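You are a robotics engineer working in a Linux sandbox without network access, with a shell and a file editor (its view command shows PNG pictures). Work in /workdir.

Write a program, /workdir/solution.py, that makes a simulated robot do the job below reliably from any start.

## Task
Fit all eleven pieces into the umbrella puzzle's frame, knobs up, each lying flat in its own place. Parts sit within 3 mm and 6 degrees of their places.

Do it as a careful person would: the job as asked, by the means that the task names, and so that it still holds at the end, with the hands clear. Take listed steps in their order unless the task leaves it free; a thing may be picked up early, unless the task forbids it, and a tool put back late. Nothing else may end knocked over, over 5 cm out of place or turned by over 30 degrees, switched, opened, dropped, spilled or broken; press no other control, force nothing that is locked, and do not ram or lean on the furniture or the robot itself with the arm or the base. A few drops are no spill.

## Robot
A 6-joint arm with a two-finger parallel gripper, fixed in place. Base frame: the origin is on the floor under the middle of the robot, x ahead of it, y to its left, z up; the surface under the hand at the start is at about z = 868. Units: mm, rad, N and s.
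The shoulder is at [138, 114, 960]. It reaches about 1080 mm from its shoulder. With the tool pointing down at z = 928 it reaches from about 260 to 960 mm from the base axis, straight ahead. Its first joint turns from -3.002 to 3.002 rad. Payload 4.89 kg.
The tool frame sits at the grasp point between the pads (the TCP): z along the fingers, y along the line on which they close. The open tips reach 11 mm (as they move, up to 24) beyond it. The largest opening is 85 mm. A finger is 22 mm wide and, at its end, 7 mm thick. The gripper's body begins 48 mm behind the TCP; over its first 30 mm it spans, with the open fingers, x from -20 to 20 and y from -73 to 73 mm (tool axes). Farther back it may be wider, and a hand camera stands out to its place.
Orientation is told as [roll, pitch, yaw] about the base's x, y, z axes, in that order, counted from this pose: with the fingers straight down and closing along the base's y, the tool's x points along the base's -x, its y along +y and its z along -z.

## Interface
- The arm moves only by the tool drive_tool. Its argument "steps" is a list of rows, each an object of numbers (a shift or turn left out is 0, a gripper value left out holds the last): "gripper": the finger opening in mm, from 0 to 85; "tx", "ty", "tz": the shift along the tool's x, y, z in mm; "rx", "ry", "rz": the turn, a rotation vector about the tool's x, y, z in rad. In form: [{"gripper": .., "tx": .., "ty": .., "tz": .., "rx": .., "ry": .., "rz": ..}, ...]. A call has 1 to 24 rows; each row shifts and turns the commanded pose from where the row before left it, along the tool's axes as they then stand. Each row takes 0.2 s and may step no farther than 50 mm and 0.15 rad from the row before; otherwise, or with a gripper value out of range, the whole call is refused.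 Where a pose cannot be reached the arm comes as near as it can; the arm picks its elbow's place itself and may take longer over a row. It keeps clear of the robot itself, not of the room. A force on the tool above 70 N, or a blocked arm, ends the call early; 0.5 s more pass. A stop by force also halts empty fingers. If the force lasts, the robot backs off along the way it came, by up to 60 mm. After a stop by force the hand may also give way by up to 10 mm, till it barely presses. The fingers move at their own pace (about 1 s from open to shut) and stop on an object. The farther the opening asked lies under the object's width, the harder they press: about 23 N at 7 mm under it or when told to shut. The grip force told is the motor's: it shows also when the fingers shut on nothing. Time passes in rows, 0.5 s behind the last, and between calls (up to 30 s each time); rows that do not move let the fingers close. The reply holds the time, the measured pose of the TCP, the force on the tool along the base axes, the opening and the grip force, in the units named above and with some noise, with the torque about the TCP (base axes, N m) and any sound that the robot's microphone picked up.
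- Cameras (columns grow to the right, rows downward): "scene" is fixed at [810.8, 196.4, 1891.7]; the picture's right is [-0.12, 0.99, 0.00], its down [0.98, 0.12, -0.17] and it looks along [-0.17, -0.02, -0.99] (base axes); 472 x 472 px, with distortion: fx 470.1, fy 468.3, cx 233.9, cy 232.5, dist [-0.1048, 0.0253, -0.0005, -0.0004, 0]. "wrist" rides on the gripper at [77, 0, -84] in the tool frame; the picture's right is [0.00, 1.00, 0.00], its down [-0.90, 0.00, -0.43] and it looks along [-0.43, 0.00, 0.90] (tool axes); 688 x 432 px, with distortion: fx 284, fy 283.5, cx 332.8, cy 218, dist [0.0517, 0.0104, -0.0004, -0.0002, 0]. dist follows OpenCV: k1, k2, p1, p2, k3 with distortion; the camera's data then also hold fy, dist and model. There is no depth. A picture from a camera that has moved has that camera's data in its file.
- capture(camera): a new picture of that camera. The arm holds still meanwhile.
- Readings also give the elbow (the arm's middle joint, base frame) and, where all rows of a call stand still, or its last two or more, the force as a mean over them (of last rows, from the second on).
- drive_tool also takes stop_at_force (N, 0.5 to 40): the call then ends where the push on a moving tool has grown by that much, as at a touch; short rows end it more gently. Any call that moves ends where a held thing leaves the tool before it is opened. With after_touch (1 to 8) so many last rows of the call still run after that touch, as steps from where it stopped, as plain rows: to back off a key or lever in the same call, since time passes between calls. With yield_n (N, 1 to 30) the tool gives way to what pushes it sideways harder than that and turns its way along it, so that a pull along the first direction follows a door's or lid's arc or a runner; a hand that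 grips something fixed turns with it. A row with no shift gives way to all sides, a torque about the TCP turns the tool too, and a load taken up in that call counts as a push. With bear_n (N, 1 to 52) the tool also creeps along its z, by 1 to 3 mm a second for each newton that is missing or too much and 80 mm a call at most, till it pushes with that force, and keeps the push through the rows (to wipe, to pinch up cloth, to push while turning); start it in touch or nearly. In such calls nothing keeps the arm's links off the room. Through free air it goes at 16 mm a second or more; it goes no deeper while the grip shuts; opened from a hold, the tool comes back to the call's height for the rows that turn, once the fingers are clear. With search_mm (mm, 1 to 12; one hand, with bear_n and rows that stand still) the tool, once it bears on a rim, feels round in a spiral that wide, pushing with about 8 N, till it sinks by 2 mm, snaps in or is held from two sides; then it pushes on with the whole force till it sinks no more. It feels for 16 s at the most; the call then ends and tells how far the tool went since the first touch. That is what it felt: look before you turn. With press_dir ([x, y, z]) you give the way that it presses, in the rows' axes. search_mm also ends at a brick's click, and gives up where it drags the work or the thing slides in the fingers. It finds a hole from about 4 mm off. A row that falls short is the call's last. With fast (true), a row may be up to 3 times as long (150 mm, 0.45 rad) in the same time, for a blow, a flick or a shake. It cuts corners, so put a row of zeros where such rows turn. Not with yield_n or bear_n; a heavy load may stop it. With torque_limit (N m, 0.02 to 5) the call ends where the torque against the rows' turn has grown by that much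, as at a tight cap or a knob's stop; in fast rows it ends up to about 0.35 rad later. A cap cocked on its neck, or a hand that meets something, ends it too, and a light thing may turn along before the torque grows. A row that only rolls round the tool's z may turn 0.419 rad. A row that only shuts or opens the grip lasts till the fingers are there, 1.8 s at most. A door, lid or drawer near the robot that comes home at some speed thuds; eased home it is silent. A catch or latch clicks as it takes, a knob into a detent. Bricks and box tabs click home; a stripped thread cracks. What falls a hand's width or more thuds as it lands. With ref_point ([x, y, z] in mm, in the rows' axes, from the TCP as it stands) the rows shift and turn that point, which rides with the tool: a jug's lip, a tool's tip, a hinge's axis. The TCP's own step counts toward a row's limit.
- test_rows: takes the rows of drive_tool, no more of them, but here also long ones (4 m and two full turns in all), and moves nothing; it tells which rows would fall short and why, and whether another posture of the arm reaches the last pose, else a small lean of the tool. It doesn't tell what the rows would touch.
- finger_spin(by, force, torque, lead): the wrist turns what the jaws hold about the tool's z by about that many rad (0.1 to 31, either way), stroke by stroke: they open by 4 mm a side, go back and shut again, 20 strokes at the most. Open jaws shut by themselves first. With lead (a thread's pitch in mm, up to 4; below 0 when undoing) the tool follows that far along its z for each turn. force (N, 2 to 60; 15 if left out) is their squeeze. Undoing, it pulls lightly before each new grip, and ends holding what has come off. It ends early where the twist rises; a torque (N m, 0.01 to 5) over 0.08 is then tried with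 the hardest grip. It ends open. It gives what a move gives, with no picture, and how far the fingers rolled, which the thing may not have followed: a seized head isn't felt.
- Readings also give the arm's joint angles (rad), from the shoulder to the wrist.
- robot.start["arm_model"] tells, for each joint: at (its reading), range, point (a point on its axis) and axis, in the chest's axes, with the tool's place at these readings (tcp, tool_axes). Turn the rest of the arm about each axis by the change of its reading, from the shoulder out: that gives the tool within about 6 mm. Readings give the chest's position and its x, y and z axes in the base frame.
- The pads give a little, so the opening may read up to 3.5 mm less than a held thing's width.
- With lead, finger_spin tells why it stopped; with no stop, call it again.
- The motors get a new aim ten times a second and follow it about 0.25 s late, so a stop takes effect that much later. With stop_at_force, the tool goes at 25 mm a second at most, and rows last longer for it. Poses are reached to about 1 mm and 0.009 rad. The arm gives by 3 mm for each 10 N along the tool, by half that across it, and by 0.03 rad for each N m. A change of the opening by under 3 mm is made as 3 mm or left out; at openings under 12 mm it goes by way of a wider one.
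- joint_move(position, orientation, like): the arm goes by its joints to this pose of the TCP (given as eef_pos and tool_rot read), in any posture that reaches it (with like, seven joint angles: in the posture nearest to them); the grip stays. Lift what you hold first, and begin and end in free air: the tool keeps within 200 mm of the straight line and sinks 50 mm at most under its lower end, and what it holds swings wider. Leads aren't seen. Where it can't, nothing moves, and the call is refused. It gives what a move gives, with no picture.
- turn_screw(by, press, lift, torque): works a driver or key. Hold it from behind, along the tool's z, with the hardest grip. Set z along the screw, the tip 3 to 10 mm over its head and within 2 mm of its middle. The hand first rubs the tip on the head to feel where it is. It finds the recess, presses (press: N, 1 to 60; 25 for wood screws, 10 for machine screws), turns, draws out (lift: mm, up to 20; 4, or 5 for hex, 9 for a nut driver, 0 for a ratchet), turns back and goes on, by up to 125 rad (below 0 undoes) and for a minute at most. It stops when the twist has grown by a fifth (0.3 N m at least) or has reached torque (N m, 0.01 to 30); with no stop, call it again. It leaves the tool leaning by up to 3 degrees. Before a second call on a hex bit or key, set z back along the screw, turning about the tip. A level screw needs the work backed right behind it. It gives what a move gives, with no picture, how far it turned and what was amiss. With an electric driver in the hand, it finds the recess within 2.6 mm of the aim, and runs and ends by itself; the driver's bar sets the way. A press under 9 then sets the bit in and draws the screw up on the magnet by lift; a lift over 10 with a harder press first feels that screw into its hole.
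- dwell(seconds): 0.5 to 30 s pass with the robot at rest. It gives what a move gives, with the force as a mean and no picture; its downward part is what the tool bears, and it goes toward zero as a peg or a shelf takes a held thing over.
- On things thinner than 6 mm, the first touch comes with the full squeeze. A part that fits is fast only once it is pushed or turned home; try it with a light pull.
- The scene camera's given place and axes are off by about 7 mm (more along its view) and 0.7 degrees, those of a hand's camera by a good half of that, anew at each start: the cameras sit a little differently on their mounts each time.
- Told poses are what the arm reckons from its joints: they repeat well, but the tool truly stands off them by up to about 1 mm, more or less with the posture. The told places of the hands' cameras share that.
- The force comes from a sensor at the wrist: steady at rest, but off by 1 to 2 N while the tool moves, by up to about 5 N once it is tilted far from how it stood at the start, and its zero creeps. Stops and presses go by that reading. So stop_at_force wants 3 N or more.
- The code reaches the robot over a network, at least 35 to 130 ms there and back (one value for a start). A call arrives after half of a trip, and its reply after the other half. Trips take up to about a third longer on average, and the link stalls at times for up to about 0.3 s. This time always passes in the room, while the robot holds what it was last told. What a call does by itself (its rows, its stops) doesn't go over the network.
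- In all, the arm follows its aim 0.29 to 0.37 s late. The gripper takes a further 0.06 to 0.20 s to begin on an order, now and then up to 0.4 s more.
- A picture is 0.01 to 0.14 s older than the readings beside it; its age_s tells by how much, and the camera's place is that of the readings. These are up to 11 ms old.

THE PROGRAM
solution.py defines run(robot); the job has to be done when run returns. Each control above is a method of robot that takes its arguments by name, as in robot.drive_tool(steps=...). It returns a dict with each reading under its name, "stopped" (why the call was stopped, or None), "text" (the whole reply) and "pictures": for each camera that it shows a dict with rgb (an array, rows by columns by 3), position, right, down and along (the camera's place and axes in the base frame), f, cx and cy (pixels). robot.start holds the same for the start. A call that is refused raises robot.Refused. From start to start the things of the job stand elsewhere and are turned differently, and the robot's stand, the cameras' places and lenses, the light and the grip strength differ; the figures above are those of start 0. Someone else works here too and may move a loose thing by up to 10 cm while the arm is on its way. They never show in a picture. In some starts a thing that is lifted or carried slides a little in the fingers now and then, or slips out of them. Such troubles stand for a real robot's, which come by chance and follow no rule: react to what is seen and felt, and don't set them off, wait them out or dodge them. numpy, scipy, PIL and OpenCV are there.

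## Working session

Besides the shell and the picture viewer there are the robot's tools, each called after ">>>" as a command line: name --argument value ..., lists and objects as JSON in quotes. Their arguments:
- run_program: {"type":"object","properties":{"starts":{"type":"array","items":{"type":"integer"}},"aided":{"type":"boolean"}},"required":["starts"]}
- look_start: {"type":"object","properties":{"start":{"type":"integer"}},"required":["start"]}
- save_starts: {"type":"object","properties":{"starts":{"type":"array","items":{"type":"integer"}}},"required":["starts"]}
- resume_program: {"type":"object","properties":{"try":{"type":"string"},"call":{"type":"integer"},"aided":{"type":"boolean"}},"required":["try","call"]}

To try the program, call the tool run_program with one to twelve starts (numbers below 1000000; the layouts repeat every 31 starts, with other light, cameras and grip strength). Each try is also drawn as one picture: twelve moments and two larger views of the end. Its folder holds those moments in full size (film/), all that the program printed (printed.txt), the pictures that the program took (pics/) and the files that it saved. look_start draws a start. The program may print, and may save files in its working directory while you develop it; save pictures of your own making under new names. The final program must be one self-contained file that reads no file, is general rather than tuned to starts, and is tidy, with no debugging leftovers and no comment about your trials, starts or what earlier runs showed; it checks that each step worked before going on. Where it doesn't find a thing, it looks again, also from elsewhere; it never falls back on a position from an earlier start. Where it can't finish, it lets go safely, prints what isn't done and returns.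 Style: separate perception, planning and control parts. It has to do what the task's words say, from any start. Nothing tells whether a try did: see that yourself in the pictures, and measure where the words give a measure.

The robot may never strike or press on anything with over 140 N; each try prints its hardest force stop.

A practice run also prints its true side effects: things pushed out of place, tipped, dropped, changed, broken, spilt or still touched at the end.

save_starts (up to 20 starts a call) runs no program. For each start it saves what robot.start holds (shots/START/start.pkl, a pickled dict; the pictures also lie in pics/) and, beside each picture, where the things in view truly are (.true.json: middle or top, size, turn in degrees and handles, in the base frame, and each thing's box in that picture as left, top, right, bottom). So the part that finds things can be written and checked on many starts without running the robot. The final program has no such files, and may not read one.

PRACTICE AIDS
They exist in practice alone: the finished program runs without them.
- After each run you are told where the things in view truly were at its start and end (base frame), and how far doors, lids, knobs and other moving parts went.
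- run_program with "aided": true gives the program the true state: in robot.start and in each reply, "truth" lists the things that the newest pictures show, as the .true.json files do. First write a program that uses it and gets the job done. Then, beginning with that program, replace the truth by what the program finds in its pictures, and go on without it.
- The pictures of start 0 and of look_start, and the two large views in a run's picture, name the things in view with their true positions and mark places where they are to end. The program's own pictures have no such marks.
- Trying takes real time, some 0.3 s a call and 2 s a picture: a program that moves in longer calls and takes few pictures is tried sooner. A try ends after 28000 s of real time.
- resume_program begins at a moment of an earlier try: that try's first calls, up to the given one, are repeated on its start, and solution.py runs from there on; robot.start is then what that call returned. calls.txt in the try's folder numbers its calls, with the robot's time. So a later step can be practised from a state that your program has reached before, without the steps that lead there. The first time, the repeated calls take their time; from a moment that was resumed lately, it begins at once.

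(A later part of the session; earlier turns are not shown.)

```bash
cd /workdir/dev && ls && wc -l a_head.py b_see.py c_plan.py d_ctl.py e_job.py z_dbg.py && cat build.py && cat e_job.py
```

```text
a_head.py
b_see.py
bak11
bak13
bak15
bak17
base0.py
bench.pkl
bench.py
bench_make.py
build.py
c_plan.py
cal0.pkl
cams.npy
col.py
col_make.py
d_ctl.py
e_job.py
ed.py
frame1.pkl
gen.py
m1.py
m2.py
m3.py
m4.py
m5.py
m6.py
m7.py
m8.py
mlib.py
model.pkl
mosaic.png
mv.py
old11.py
old17.py
pieces1.pkl
pim.pkl
poly.pkl
resid.pkl
rp.py
shots.py
sol.py
st.py
t1.py
t2.py
tints.npy
u1.py
u10.py
u11.py
u12.py
u13.py
u2.py
u3.py
u4.py
u5.py
u6.py
u7.py
u8.py
u9.py
v1.py
v2.py
v3.py
v4.py
v5.py
v6.py
v7.py
v8.py
w1.py
w10.py
w11.py
w2.py
w3.py
w4.py
w5.py
w6.py
w7.py
w8.py
w9.py
worlds.pkl
x1.py
x2.py
x3.py
x4.py
x5.py
x6.py
y1.py
y10.py
y11.py
y12.py
y2.py
y3.py
y4.py
y5.py
y6.py
y7.py
y8.py
y9.py
z_dbg.py
  208 a_head.py
  516 b_see.py
  425 c_plan.py
  116 d_ctl.py
  478 e_job.py
   63 z_dbg.py
 1806 total
import sys,os
os.chdir('/workdir/dev')
s='\n\n'.join(open(f).read().rstrip()+'\n' for f in ('a_head.py','b_see.py','c_plan.py','d_ctl.py','e_job.py') if os.path.exists(f))
open('sol.py','w').write(s)
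if 'dbg' in sys.argv: s+='\n\n'+open('z_dbg.py').read()
for a in sys.argv[1:]:
    if a.endswith('.py'): s+='\n\n'+open(a).read()
if len(sys.argv)>1: open('../solution.py','w').write(s)
# ================================================================== the job

HOVER = 3.0                     # of a piece's underside over the frame before it goes in
AIMS = [(0, 0), (0, 0), (0.35, 0), (-0.2, 0.3), (-0.2, -0.3)]     # off the seat, try by try
SWEEP = [(450, 250), (450, 0), (450, -250), (280, -280), (110, -240), (110, 0), (110, 240),
         (280, 280)]            # places on the table: from the wall, and along it from the frame
SLANTS = [unit(np.r_[way, -1]) for way in circle(1, 4)]           # rays from all round
ROUNDS = 3
GOES_PER_ROUND = 6              # at each piece


class Job:
    """What is known of the table, and the steps of the work."""

    def __init__(self, robot):
        self.robot = robot
        self.hand = Hand(robot)
        self.arm = Arm(robot.start)
        self.planner = None
        self.frame = None
        self.ground = []            # points (x, y) where things have lain on the table
        self.loose = {}             # piece: where it was last seen
        self.seated = {}            # piece: its pose in the frame's axes
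        self.left_at = {}           # piece: a pose where the hand last had to do with it
        self.tried = {piece: [] for piece in PIECES}    # the grasps used on each
        self.held = None            # the piece in the fingers,
        self.hold = None            # its pose in the tool's axes,
        self.first_hold = None      # and how the camera saw that when it was gripped
        self.midlines = []          # where gripped knobs were seen along the tool's y

    # ---------------------------------------------------------------- moving about

    def travel(self, stance):
        self.hand.rise(self.planner.carry_z)
        arrived = self.hand.follow(tool_at(self.planner.route(self.hand.stance, stance)), 2)
        if not arrived or np.linalg.norm(self.hand.stance[:3] - stance[:3]) > 8:
            raise Setback("the arm fell short on its way")

    def look_at(self, target, distance, **wishes):
        self.travel(self.planner.viewpoint(self.hand.stance, target, distance, **wishes))
        return self.hand.look()

    def look_twice(self, target, distance, **wishes):
        first = self.look_at(target, distance, **wishes)
        return [first, self.look_at(target, distance, unlike=first.pose, **wishes)]

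    def look_round(self, target):
        return [self.look_at(target, 220, ray=ray) for ray in SLANTS]

    def scene_view(self):
        return View(self.robot.capture(camera="scene")["pictures"]["scene"])

    def others(self, piece):
        """The (piece, pose) pairs of all known pieces but one."""
        poses = {**self.loose, **{other: self.frame @ pose for other, pose in self.seated.items()}}
        return [(other, pose) for other, pose in poses.items() if other is not piece]

    def knobs(self, piece):
        return [pose for _, pose in self.others(piece)]

    def clutter(self, piece):
        return clutter_of(self.frame, self.knobs(piece))

    def spots(self, piece):
        return self.planner.free_spots(piece, self.frame, self.others(piece), self.ground)

    # ---------------------------------------------------------------- getting to know the table

    def survey(self):
        """Find the frame, the wall and the box, and learn how the hand camera sits."""
        self.hand.rise(TABLE_Z + BOX_HEIGHT + 70)
        self.hand.grip(WIDE)
        scene, seen = self.first_sight()
        self.frame = rough = levelled(seen, TABLE_Z + FRAME_HEIGHT)
        scene.pin(shift(*seen[:3, 3]), shift(*rough[:3, 3]))
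        self.planner = Planner(self.arm, find_table_edge(scene, rough))
        box_views = self.seek_box()
        self.seek_frame()
        self.calibrate_hand()
        if apart(rough, self.frame) < 30:
            scene.pin(shift(*rough[:3, 3]), shift(*self.frame[:3, 3]))
        self.planner.back = find_table_edge(scene, self.frame)
        for view in box_views:
            view.remount(self.hand.mount)
        for box in self.planner.boxes:
            self.note_box(box_views, box[:2, 3])
        self.ground += list(put(self.frame, rectangle(*FRAME_HALF))[:, :2])

    def first_sight(self):
        """The scene camera's view and the frame in it; the arm draws aside if it is hidden."""
        top = TABLE_Z + FRAME_HEIGHT
        start = self.hand.tool
        outward = (start[:3, 3] - self.arm.foot) * (1, 1, 0)
        for swing in (None, 0.0, 0.6, -0.6):
            if swing is not None:
                self.hand.slide(shift(*put(turn(z=swing), 400 * unit(outward)) - outward) @ start)
            scene = self.scene_view()
            middle = put(scene.pose, (0, 0, (top - scene.pose[2, 3]) / scene.pose[2, 2]))
            fit = find_frame(scene, middle, 700, top)
            if merit_of(fit) > 0.8:
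                return scene, fit.pose
        raise Setback("the frame is not to be seen")

    def seek_box(self):
        """Look at the table's ends for a box; the views that show it, if there is one."""
        back = self.planner.back
        for along in (-480, 480, -600, 600, -360, 360):
            target = put(back, (-TABLE_DEPTH / 2, along, BOX_HEIGHT))
            with contextlib.suppress(Setback):
                views = self.look_twice(target, 480, lean=0.9,
                                        heading=yaw_of(back) - np.copysign(2.0, along))
                if self.note_box(views, target):
                    return views
        self.planner.boxes = []
        return []

    def note_box(self, views, middle):
        fit = find_box(views, middle, self.planner.table_z)
        found = merit_of(fit) > 0.55
        if found:
            self.planner.boxes = [levelled(fit.pose, self.planner.table_z)]
        return found

    def seek_frame(self):
        """Find the frame from well above where it last was."""
        view, top = None, self.planner.table_z + FRAME_HEIGHT
        for distance in (380, 320, 450):
            view = self.look_at(self.frame[:3, 3], distance, unlike=view and view.pose)
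            fit = find_frame(view, self.frame[:2, 3], 320, top, self.seated, self.in_hand(view))
            if merit_of(fit) > 0.7:
                self.frame = levelled(fit.pose, top)
                return
        raise Setback("the frame is not to be seen")

    def calibrate_hand(self):
        postures = [(2.5, 0.25), (1.3, 0.55), (0.0, -0.15), (-1.5, 0.15), (-2.6, 0.6)]
        for way in (1, -1, 1):
            bearing = np.arctan2(*(self.frame[:2, 3] - self.arm.foot[:2])[::-1])
            views = [self.look_at(self.frame[:3, 3], 230, heading=bearing + swing, lean=lean)
                     for swing, lean in postures[::way]]
            fits = [find_frame(view, self.frame[:2, 3], 190, self.frame[2, 3]) for view in views]
            fits = [fit_frame(view, fit.pose, spread=ANY_WAY) for view, fit in zip(views, fits)]
            if min(fit.support for fit in fits) > 0.8:
                mount, frame, error = calibrate(views, [fit.pose for fit in fits], self.frame)
                if error < 0.4:
                    self.hand.mount, self.frame = mount, frame
                    self.hand.wood = table_chroma(views, frame)
                    return
            self.seek_frame()
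        raise Setback("the hand camera's views of the frame do not agree")

    # ---------------------------------------------------------------- finding pieces

    def sweep_places(self):
        return [put(self.planner.back, (-depth, along, 0)) for depth, along in SWEEP]

    def sweep(self):
        """Look the table over until every piece has been seen."""
        for target in self.sweep_places():
            missing = [piece for piece in PIECES if piece not in self.loose]
            if missing:
                with contextlib.suppress(Setback):
                    view = self.look_at(target, 290, heading=yaw_of(self.planner.back))
                    self.note_lying(view, target, missing)

    def note_lying(self, view, middle, pieces):
        """Note those of some pieces that a view shows lying flat on the table."""
        chart = Chart(view, middle, 240, self.planner.table_z + THICKNESS, 2.0)
        for piece in pieces:
            fit = find_piece(view, chart, piece)
            if merit_of(fit) > 0.8:
                self.loose[piece] = levelled(fit.pose, chart.z)
                self.ground.append(fit.pose[:2, 3])
        self.loose = {piece: pose for piece, pose in self.loose.items()
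                      if not is_mirage(piece, pose, self.loose.items())}

    def glimpses(self, view, middle, half, piece, count):
        """Rough poses at which a view shows a piece's paint on the table, bar known pieces."""
        chart = Chart(view, middle, half, self.planner.table_z + 2 * THICKNESS, 2.5,
                      view.without(bodies=lookalikes(piece, self.others(piece))))
        chart.valid &= self.planner.on_table(put(np.eye(4), chart.xy, chart.z))
        chart.valid &= cKDTree(self.ground).query(chart.xy)[0] < 250
        return sightings([chart], piece, count, rough=True)

    def search_places(self, piece):
        scene = self.scene_view()
        scene.wood = table_chroma([scene], self.frame)
        for pose in self.glimpses(scene, self.frame[:2, 3], 550, piece, 3):
            yield pose[:3, 3]
        yield self.frame[:3, 3]
        yield from self.sweep_places()

    def search(self, piece):
        """Look for a piece that is not where it was; False if it is nowhere to be seen."""
        if self.hand.opening < WIDE - 2:
            self.hand.grip(WIDE)
        with contextlib.suppress(Setback):
            if piece in self.left_at and self.examine(piece, self.left_at[piece]):
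                return True
        examined = []
        for ray, target in itertools.product([None, *SLANTS], self.search_places(piece)):
            with contextlib.suppress(Setback):
                view = self.look_at(target, 290, ray=ray)
                for guess in self.glimpses(view, target, 200, piece, 2):
                    if sum(apart(guess, earlier) < 40 for earlier in examined) < 2:
                        examined.append(guess)
                        if self.examine(piece, guess):
                            return True
        return False

    def examine(self, piece, guess):
        """Look closely at a place; False if the piece is not there."""
        views = self.look_twice(guess[:3, 3], 175)
        if apart(guess, self.frame @ piece.seat) < 10:
            views = self.pinned(views)
        return self.note(piece, guess, views) or self.note_fallen(piece, guess, views)

    def note_fallen(self, piece, guess, views):
        """Look at a place from all round, and again at what shows there if that is in doubt."""
        for _ in range(2):
            place = guess[:3, 3]
            views = views + self.look_round(place)
            fit = locate_fallen(views, piece, place, self.planner.table_z, self.others(piece))
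            if fit.support < 0.3 or (fit.support > 0.8 and apart(fit.pose, guess) < 50):
                break
            guess = fit.pose
        if fit.support < 0.65:
            return False
        if tilt_of(fit.pose) < 0.6:
            return self.note(piece, fit.pose, self.look_twice(fit.pose[:3, 3], 175))
        self.loose[piece] = fit.pose
        return True

    def pinned(self, views):
        """Views made to agree on where the frame is."""
        for view in views:
            view.pin(self.frame_in(view), self.frame)
        return views

    def note(self, piece, guess, views, least_in_seat=0.7):
        """Measure a piece in some views and note it as seated or loose; False if not seen."""
        knobs = self.knobs(piece)
        fit = locate_piece(views, piece, guess, self.planner.table_z, knobs)
        self.loose.pop(piece, None)
        self.seated.pop(piece, None)
        in_seat = lies_in_seat(piece, np.linalg.inv(self.frame) @ fit.pose)
        if (merit_of(fit) < (least_in_seat if in_seat else 0.7)
                or is_mirage(piece, fit.pose, self.others(piece))):
            return False
        if in_seat:
            fit = fit_piece(views, piece, self.frame @ levelled(local, 0), (2, 2), IN_PLACE, knobs)
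            self.seated[piece] = levelled(np.linalg.inv(self.frame) @ fit.pose, 0)
        else:
            self.loose[piece] = settled(piece, fit.pose, self.planner.table_z)
        return True

    # ---------------------------------------------------------------- keeping track

    def in_hand(self, view):
        return [(self.held, view.tool @ self.hold)] if self.held else []

    def frame_in(self, view):
        """The frame's pose as a view shows it."""
        guess = levelled(self.frame, self.planner.table_z + FRAME_HEIGHT)
        fit = fit_frame(view, guess, seated=self.seated, loose=self.in_hand(view))
        if fit.support < 0.7:
            self.seek_frame()
            raise Setback("the frame was not where it had been")
        return fit.pose

    def check_seat(self, piece, views):
        """Note whether a piece lies in its seat; if pinned views leave a doubt, look all round."""
        seat = self.frame @ piece.seat
        self.note(piece, seat, views)
        if piece not in self.seated:
            self.note(piece, seat, views + self.pinned(self.look_round(seat[:3, 3])), 0.4)

    def check_grip(self):
        if abs(self.hand.opening - 2 * KNOB_RADIUS) > 3.5:
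            raise Setback("the knob is not between the fingers")

    def measure_hold(self, view):
        """Measure how the piece lies in the fingers, and check that it has not slid in them.
        The pads centre every knob alike, which helps where they hide most of an outline."""
        rough = fit_piece([view], self.held, view.tool @ self.hold, (6, 4, 2.5, 2), ANY_HEIGHT)
        seen = np.linalg.inv(view.tool) @ rough.pose
        if self.first_hold is None:
            self.first_hold = seen
            self.midlines.append(seen[1, 3])
        guess = (view.tool @ shift(y=np.median(self.midlines) - self.hold[1, 3]) @ self.hold
                 @ turn(z=offset(self.hold, seen)[5]))
        fit = fit_piece([view], self.held, guess, spread=BETWEEN_PADS,
                        skew=stance_of(view.tool)[3] - yaw_of(guess))
        slid = offset(self.first_hold, seen)[:3]
        if fit.support < 0.45 or np.linalg.norm(slid / (1.0, 1.0, 2.0)) > 1:
            raise Setback("it has shifted in the fingers")
        self.hold = np.linalg.inv(view.tool) @ fit.pose

    def track(self):
        """Measure the held piece and the frame in one picture; the piece's pose."""
        self.check_grip()
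        view = self.hand.look()
        self.measure_hold(view)
        self.frame = self.frame_in(view)
        return view.tool @ self.hold

    # ---------------------------------------------------------------- handling a piece

    def approach(self, piece, stance, way, clutter):
        """Bring the open fingers to where they can come down to a stance, against a way."""
        self.left_at[piece] = levelled(self.loose.pop(piece), self.planner.table_z + THICKNESS)
        opening = WIDE if clutter_gap(stance[None], clutter, WIDE)[0] > 2 else NARROW
        height = max(self.planner.carry_z - stance[2], 35)
        self.travel(stance + np.r_[height * np.array(way) / way[2], 0, 0])
        if abs(self.hand.opening - opening) > 2:
            self.hand.grip(opening)

    def seize(self, piece, pose):
        self.hand.grip(0.0)
        self.check_grip()
        self.held, self.first_hold = piece, None
        self.hold = squeezed(np.linalg.inv(self.hand.tool) @ pose)

    def pick(self, piece, grasp, clutter):
        pose = self.loose[piece]
        self.approach(piece, grip_stance(pose, *grasp), (0, 0, 1), clutter)
        fit = fit_piece([self.hand.look()], piece, pose, (6, 3, 2.5, 2), (20, 20, *IN_PLACE[2:]),
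                        self.knobs(piece))
        if fit.support < 0.7:
            raise Setback("it is not where it was")
        self.hand.lower(tool_at(grip_stance(fit.pose, *grasp)))
        self.seize(piece, fit.pose)

    def right(self, piece, clutter):
        """Take up a piece that lies aslant or on its side, and stand it on a free place."""
        pose = self.loose[piece]
        stance = self.planner.righting_stance(piece, pose, self.frame, clutter)
        self.approach(piece, stance, -tool_at(stance)[:3, 2], clutter)
        self.hand.lower(shift(z=2) @ tool_at(stance))
        self.hand.feel_down(self.hand.stance[2] - stance[2])
        self.seize(piece, pose)
        self.set_aside()

    def carry_over(self, stance):
        self.travel(at_height(stance, self.planner.carry_z))
        self.check_grip()

    def release(self):
        if self.held:
            self.left_at[self.held] = levelled(self.hand.tool @ self.hold,
                                               self.planner.table_z + THICKNESS)
        self.held = None
        if self.hand.opening < NARROW - 2:
            self.hand.grip(NARROW)
        self.hand.rise(self.planner.carry_z)

    def set_down(self, rest):
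        stance = rest_stance(self.held, self.hold, rest)
        self.carry_over(stance)
        if self.hand.slide(shift(z=10) @ tool_at(stance), 3.5, stop_at_force=4.0):
            self.hand.feel_down(13)
        pose = self.hand.tool @ self.hold
        if tilt_of(pose) < 0.1:
            self.loose[self.held] = levelled(pose, rest[2, 3])
        self.release()

    def set_aside(self):
        self.set_down(self.planner.rest_for(self.held, self.hold, self.hand.tool,
                                            self.spots(self.held), self.clutter(self.held)))

    def line_up(self, berth, aim):
        """Bring the hovering piece to where it clears the sides of its berth."""
        def clearance(pose):
            return berth.clearance(np.linalg.inv(self.frame @ aim) @ pose)

        for trims in range(10):
            pose = self.track()
            if (clearance(pose) > (0.4 - 0.07 * trims) * berth.play
                    or not self.hand.trim(pose, self.frame @ aim @ berth.middle, clearance)):
                return

    def insert(self):
        """Line the held piece up over its seat and lower it until it lies on the pocket's floor."""
        berth, lift = Berth(self.held, self.seated), THICKNESS + HOVER
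        self.measure_hold(self.hand.look())
        self.carry_over(stance_of(self.frame @ berth.middle @ np.linalg.inv(self.hold)))
        self.track()
        self.hand.lower(shift(z=lift) @ self.frame @ berth.middle @ np.linalg.inv(self.hold))
        for aim in AIMS:
            self.line_up(berth, shift(*aim, lift))
            self.hand.feel_down(lift + 3)
            height = (np.linalg.inv(self.frame) @ self.hand.tool @ self.hold)[2, 3]
            if height < THICKNESS / 2:
                return
            if abs(height - THICKNESS) > 1.5:
                break
            self.hand.rise(self.hand.stance[2] + HOVER + 0.5)
        raise Setback("it does not go in")

    def fit_in(self, piece):
        """One go at bringing a loose piece into its seat, or to a handier place."""
        clutter = self.clutter(piece)
        if tilt_of(self.loose[piece]) > 0.05:
            self.right(piece, clutter)
            return
        grasp, rest = self.planner.transfer(piece, self.loose[piece], self.frame @ piece.seat,
                                            clutter, self.spots(piece), self.tried[piece])
        self.tried[piece].append(grasp)
        self.pick(piece, grasp, clutter)
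        if rest is not None:
            self.set_down(rest)
            return
        self.insert()
        self.release()
        self.check_seat(piece, self.pinned(self.look_twice((self.frame @ piece.seat)[:3, 3], 175)))
        if piece not in self.seated:
            raise Setback("it does not lie flat in its seat")

    def let_go(self):
        """Put down what is held, on a free place if that can be done, and draw back."""
        with contextlib.suppress(Setback):
            if self.held and self.hand.opening > 3:
                self.set_aside()
        with contextlib.suppress(Setback):
            if self.held and self.hand.opening > 3:
                self.hand.feel_down(self.hand.stance[2] - self.planner.table_z)
        with contextlib.suppress(Setback):
            self.release()

    # ---------------------------------------------------------------- the whole

    def attempt(self, piece):
        """One go at a loose piece; False after a setback."""
        try:
            self.fit_in(piece)
        except Setback as setback:
            print(f"{piece.name}: {setback}")
            self.let_go()
            return False
        return True

    def inspect(self):
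        """Check that the seated pieces still lie flat in their seats."""
        for distance in (240, 270, 220):
            with contextlib.suppress(Setback):
                self.seek_frame()
                views = self.pinned(self.look_twice(self.frame[:3, 3], distance))
                for piece in list(self.seated):
                    self.check_seat(piece, views)
                return
        raise Setback("the pieces in the frame could not be checked")

    def do(self):
        self.survey()
        self.sweep()
        goes = dict.fromkeys(work_order(self.frame, self.arm.foot), 0)
        while waiting := [piece for piece in goes
                          if piece not in self.seated and goes[piece] < ROUNDS * GOES_PER_ROUND]:
            piece = min(waiting, key=lambda one: goes[one] // GOES_PER_ROUND)
            if piece in self.loose or self.search(piece):
                goes[piece] += 1
                worked = piece in self.seated or self.attempt(piece)
                if not worked or len(self.seated) == len(PIECES):
                    self.inspect()
            else:
                goes[piece] += GOES_PER_ROUND
                print(f"{piece.name}: it is not to be seen")
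        self.travel(self.planner.viewpoint(self.hand.stance, self.frame[:3, 3], 380))


def run(robot):
    job = Job(robot)
    try:
        job.do()
    except Setback as setback:
        print(f"Stopped: {setback}.")
    left = [piece.name for piece in PIECES if piece not in job.seated]
    print(f"Not in the frame: {', '.join(left)}." if left else "All eleven pieces lie in place.")
```

```bash
cd /workdir/dev && cat a_head.py | cut -c1-130
```

```text
"""Fit the eleven knobbed pieces of the umbrella puzzle into its frame.

Parts of this file: geometry, the puzzle's drawing, perception, planning, control, the job.
Poses are 4 x 4 matrices in the base frame; lengths are in mm and angles in rad. The pose of
a piece is that of its top face at the foot of its knob, the frame's that of its top's middle.
"""
import contextlib
import itertools
from collections import namedtuple

import cv2
import numpy as np
from scipy import ndimage, optimize, special
from scipy.spatial import Delaunay, cKDTree
from scipy.spatial.transform import Rotation


# ================================================================== geometry

def shift(x=0.0, y=0.0, z=0.0):
    pose = np.eye(4)
    pose[:3, 3] = x, y, z
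    return pose


def turn(x=0.0, y=0.0, z=0.0):
    pose = np.eye(4)
    pose[:3, :3] = cv2.Rodrigues(np.array([x, y, z], float))[0]
    return pose


def nudge(six):
    """A shift and a rotation vector as one pose."""
    return shift(*six[:3]) @ turn(*six[3:])


def offset(a, b):
    """The shift and rotation vector that lead from pose a to pose b, in a's axes."""
    d = np.linalg.inv(a) @ b
    return np.r_[d[:3, 3], Rotation.from_matrix(d[:3, :3]).as_rotvec()]


def flat(x, y, z, yaw):
    return shift(x, y, z) @ turn(z=yaw)


def yaw_of(pose):
    return float(np.arctan2(pose[1, 0] - pose[0, 1], pose[0, 0] + pose[1, 1]))


def tilt_of(pose):
    return float(np.arccos(np.clip(pose[2, 2], -1, 1)))


def levelled(pose, z):
    return flat(pose[0, 3], pose[1, 3], z, yaw_of(pose))


def apart(a, b):
    """The level distance between two poses."""
    return float(np.linalg.norm(a[:2, 3] - b[:2, 3]))


def put(pose, points, z=0.0):
    """Points given in a pose's axes, in its parent's; 2-D points lie at height z."""
    points = np.asarray(points, float)
    if points.shape[-1] == 2:
        return points @ pose[:3, :2].T + (pose[:3, 3] + z * pose[:3, 2])
    return points @ pose[:3, :3].T + pose[:3, 3]


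def unit(vectors):
    return vectors / (np.linalg.norm(vectors, axis=-1, keepdims=True) + 1e-12)


def rectangle(half_x, half_y):
    return np.array([(-1, -1), (1, -1), (1, 1), (-1, 1)], float) * (half_x, half_y)


def circle(radius, count=16):
    angles = np.linspace(0, 2 * np.pi, count, endpoint=False)
    return radius * np.stack([np.cos(angles), np.sin(angles)], 1)


def within(polygon, points):
    return np.array([cv2.pointPolygonTest(np.float32(polygon), (float(x), float(y)), False) > 0
                     for x, y in points])


def trace(polygon, step):
    """Points along an anticlockwise polygon, and the outward normals there."""
    points, normals = [], []
    for a, b in zip(polygon, np.roll(polygon, -1, 0)):
        count = int(round(np.linalg.norm(b - a) / step))
        along = unit(b - a)
        points += [a + (b - a) * (i + 0.5) / count for i in range(count)]
        normals += [(along[1], -along[0])] * count
    return np.array(points), np.array(normals)


# ================================================================== the puzzle's drawing

TABLE_Z = 868.0                 # nominal; measured anew with the hand camera
TABLE_DEPTH = 580.0             # from its front edge to the wall
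FRAME_HEIGHT = 15.0
FRAME_HALF = (120.0, 95.0)
THICKNESS = 6.0                 # of a piece; also the depth of the pockets
PLAY = 0.65                     # between a piece and its pocket's wall
KNOB_RADIUS = 6.0
KNOB_HEIGHT = 19.0
BOX_HEIGHT = 240.0              # the cardboard box that stands beside the work
BOX_RIM = (183.0, 139.0)        # its half sizes at the rim
BOX_FLAPS = (204.0, 159.0)      # and over the hanging flaps


class Piece:
    """A piece: its pocket, its knob's seat in the frame, its outline round the knob, and its
    palest and deepest tints (log red/green and log blue/green, less those of the table)."""

    def __init__(self, name, pocket, seat, tints, outline):
        self.name, self.pocket = name, pocket
        self.seat = shift(*seat)
        self.tints = np.array(tints)
        self.outline = np.array(outline)
        self.points, self.normals = trace(self.outline, 1.2)
        self.radius = float(np.linalg.norm(self.outline, axis=1).max())
        inner = self.points - 2.5 * self.normals
        roomy = cKDTree(self.points).query(inner)[0] > 2.2
        self.border = inner[roomy & (np.linalg.norm(inner, axis=1) > KNOB_RADIUS + 1)]
        grid = self.radius * np.mgrid[-1:1:20j, -1:1:20j].reshape(2, -1).T
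        self.dots = grid[within(self.outline, grid)]


CLOUDY = ((-0.19, 0.37), (-0.27, 0.47))
BLUE = ((-0.45, 0.72), (-0.8, 0.89))
PIECES = [
    Piece("red panel", "canopy", (-83.07, 42.37), ((0.42, 0.38), (0.88, 0.24)), [
        (34.11, 37.49), (22.06, 33.89), (15.44, 30.89), (3.32, 23.18), (-7.52, 12.99),
        (-11.94, 7.33), (-18.79, -5.02), (-23.08, -18.49), (-24.55, -31.34), (-21.64, -29.53),
        (-16.37, -27.31), (-10.46, -26.54), (-4.34, -27.36), (0.89, -29.51), (3.70, -31.82),
        (10.13, 4.33), (22.58, 25.92), (35.51, 32.33)]),
    Piece("orange panel", "canopy", (-58.82, 39.99), ((0.21, 0.05), (0.36, -0.53)), [
        (11.57, 33.98), (-1.06, 27.66), (-13.46, 6.17), (-19.45, -28.51), (-18.86, -28.93),
        (-10.67, -24.91), (-4.59, -24.15), (1.33, -24.94), (10.41, -29.40), (12.58, 6.65),
        (16.88, 28.08), (14.54, 29.65)]),
    Piece("yellow panel", "canopy", (-32.07, 37.97), ((-0.05, -0.27), (-0.02, -1.0)), [
        (-13.48, 8.04), (-15.49, -27.27), (-14.62, -27.88), (-11.35, -25.23), (-5.85, -22.96),
        (0.03, -22.15), (5.93, -22.94), (11.53, -25.27), (14.61, -27.85), (15.57, -27.24),
        (13.44, 8.15), (9.30, 29.43), (6.51, 27.90), (-0.03, 26.59), (-6.61, 27.91),
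        (-9.26, 29.52)]),
    Piece("green panel", "canopy", (-5.22, 39.99), ((-0.5, -0.04), (-0.66, -0.43)), [
        (-14.59, 29.70), (-16.87, 28.10), (-12.54, 6.38), (-10.39, -29.37), (-1.41, -24.97),
        (4.62, -24.12), (10.69, -24.93), (18.91, -29.10), (19.50, -28.63), (13.41, 6.20),
        (1.17, 27.62), (-11.54, 33.96)]),
    Piece("purple panel", "canopy", (19.03, 42.37), ((0.04, 0.78), (0.21, 1.03)), [
        (-35.52, 32.37), (-22.56, 25.94), (-10.16, 4.25), (-3.68, -31.71), (-0.80, -29.47),
        (4.53, -27.28), (10.48, -26.50), (16.35, -27.29), (21.65, -29.49), (24.69, -32.02),
        (24.10, -25.21), (21.25, -11.63), (15.65, 1.33), (7.48, 13.06), (-3.31, 23.21),
        (-15.48, 30.90), (-22.11, 33.92), (-34.11, 37.49)]),
    Piece("handle", "handle", (-32.00, -42.30), ((0.21, 0.55), (0.38, 0.63)), [
        (-0.11, 47.33), (-3.61, 46.40), (-6.10, 43.87), (-7.09, 40.35), (-7.13, -14.98),
        (-8.77, -21.01), (-12.79, -24.95), (-18.06, -26.37), (-23.36, -24.95), (-27.09, -21.18),
        (-30.05, -11.69), (-34.02, -8.89), (-37.92, -8.94), (-40.99, -10.72), (-42.78, -13.87),
        (-42.86, -17.39), (-40.56, -26.12), (-38.70, -29.57), (-32.08, -36.18), (-28.70, -38.13),
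        (-20.39, -40.38), (-19.27, -40.53), (-16.12, -40.50), (-7.41, -38.17), (-4.23, -36.42),
        (2.53, -29.74), (4.38, -26.53), (7.07, -15.56), (7.02, 40.14), (6.10, 43.67),
        (3.48, 46.40)]),
    Piece("white cloud", "cloud", (37.89, -56.46), CLOUDY, [
        (9.08, 30.08), (0.85, 28.42), (-6.15, 23.74), (-8.87, 20.49), (-10.89, 16.71),
        (-12.33, 11.01), (-17.24, 10.76), (-20.28, 9.80), (-25.68, 6.19), (-27.80, 3.61),
        (-30.21, -2.37), (-30.21, -8.71), (-29.30, -11.83), (-25.71, -17.22), (-23.18, -19.33),
        (-17.18, -21.84), (22.90, -22.17), (27.63, -5.68), (17.66, 6.36), (21.64, 26.17),
        (13.33, 29.63)]),
    Piece("grey cloud", "cloud", (79.74, -57.70), CLOUDY, [
        (-23.29, 7.76), (-13.38, -4.32), (-18.06, -20.85), (12.10, -20.93), (17.46, -19.80),
        (19.64, -18.63), (23.54, -14.71), (24.79, -12.29), (25.74, -7.12), (24.75, -2.04),
        (23.58, 0.17), (19.75, 3.97), (17.40, 5.25), (12.88, 6.23), (11.39, 12.71), (9.72, 15.95),
        (4.55, 21.11), (1.27, 22.86), (-5.91, 24.30), (-9.52, 23.88), (-15.00, 21.84),
        (-19.63, 26.76)]),
    Piece("large raindrop", "large", (87.43, 45.71), BLUE, [
        (4.41, 28.11), (-14.75, 4.20), (-17.54, -1.75), (-17.80, -8.27), (-15.63, -14.32),
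        (-11.29, -19.06), (-5.46, -21.85), (1.09, -22.17), (7.08, -19.97), (11.90, -15.62),
        (14.64, -9.76), (14.99, -3.27), (8.58, 31.31), (7.12, 31.77)]),
    Piece("medium raindrop", "medium", (73.85, -5.85), BLUE, [
        (-5.65, -10.18), (-1.68, -13.37), (2.93, -14.78), (7.72, -14.26), (12.05, -11.91),
        (14.91, -8.51), (15.66, -6.72), (16.62, -3.27), (16.10, 1.53), (13.82, 5.78),
        (10.19, 8.77), (5.89, 10.30), (4.00, 10.56), (-21.27, 12.03), (-21.94, 10.81)]),
    Piece("small raindrop", "small", (-86.38, -30.55), BLUE, [
        (-8.16, 4.35), (-10.76, 0.70), (-11.67, -3.11), (-11.02, -7.00), (-9.05, -10.25),
        (-5.91, -12.56), (-2.09, -13.57), (1.75, -13.00), (5.11, -11.02), (7.39, -7.90),
        (8.43, -4.51), (8.65, 0.08), (8.84, 17.38), (7.62, 17.97)]),
]


def frame_edges():
    """The edges of the frame's top: points, normals off the wood, and the piece at each."""
    points, normals = trace(rectangle(*FRAME_HALF), 2.4)
    straight = (np.abs(points) < np.array(FRAME_HALF) - 9).any(1)
    parts = [(points[straight], normals[straight], np.full(straight.sum(), -1))]
    for index, piece in enumerate(PIECES):
        rim = piece.points + piece.seat[:2, 3] + PLAY * piece.normals
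        others = np.vstack([p.points + p.seat[:2, 3] for p in PIECES if p is not piece])
        wall = np.flatnonzero(cKDTree(others).query(rim)[0] > 2)[::2]
        parts.append((rim[wall], -piece.normals[wall], np.full(len(wall), index)))
    return [np.concatenate(column) for column in zip(*parts)]


FRAME_POINTS, FRAME_NORMALS, FRAME_OWNER = frame_edges()
```

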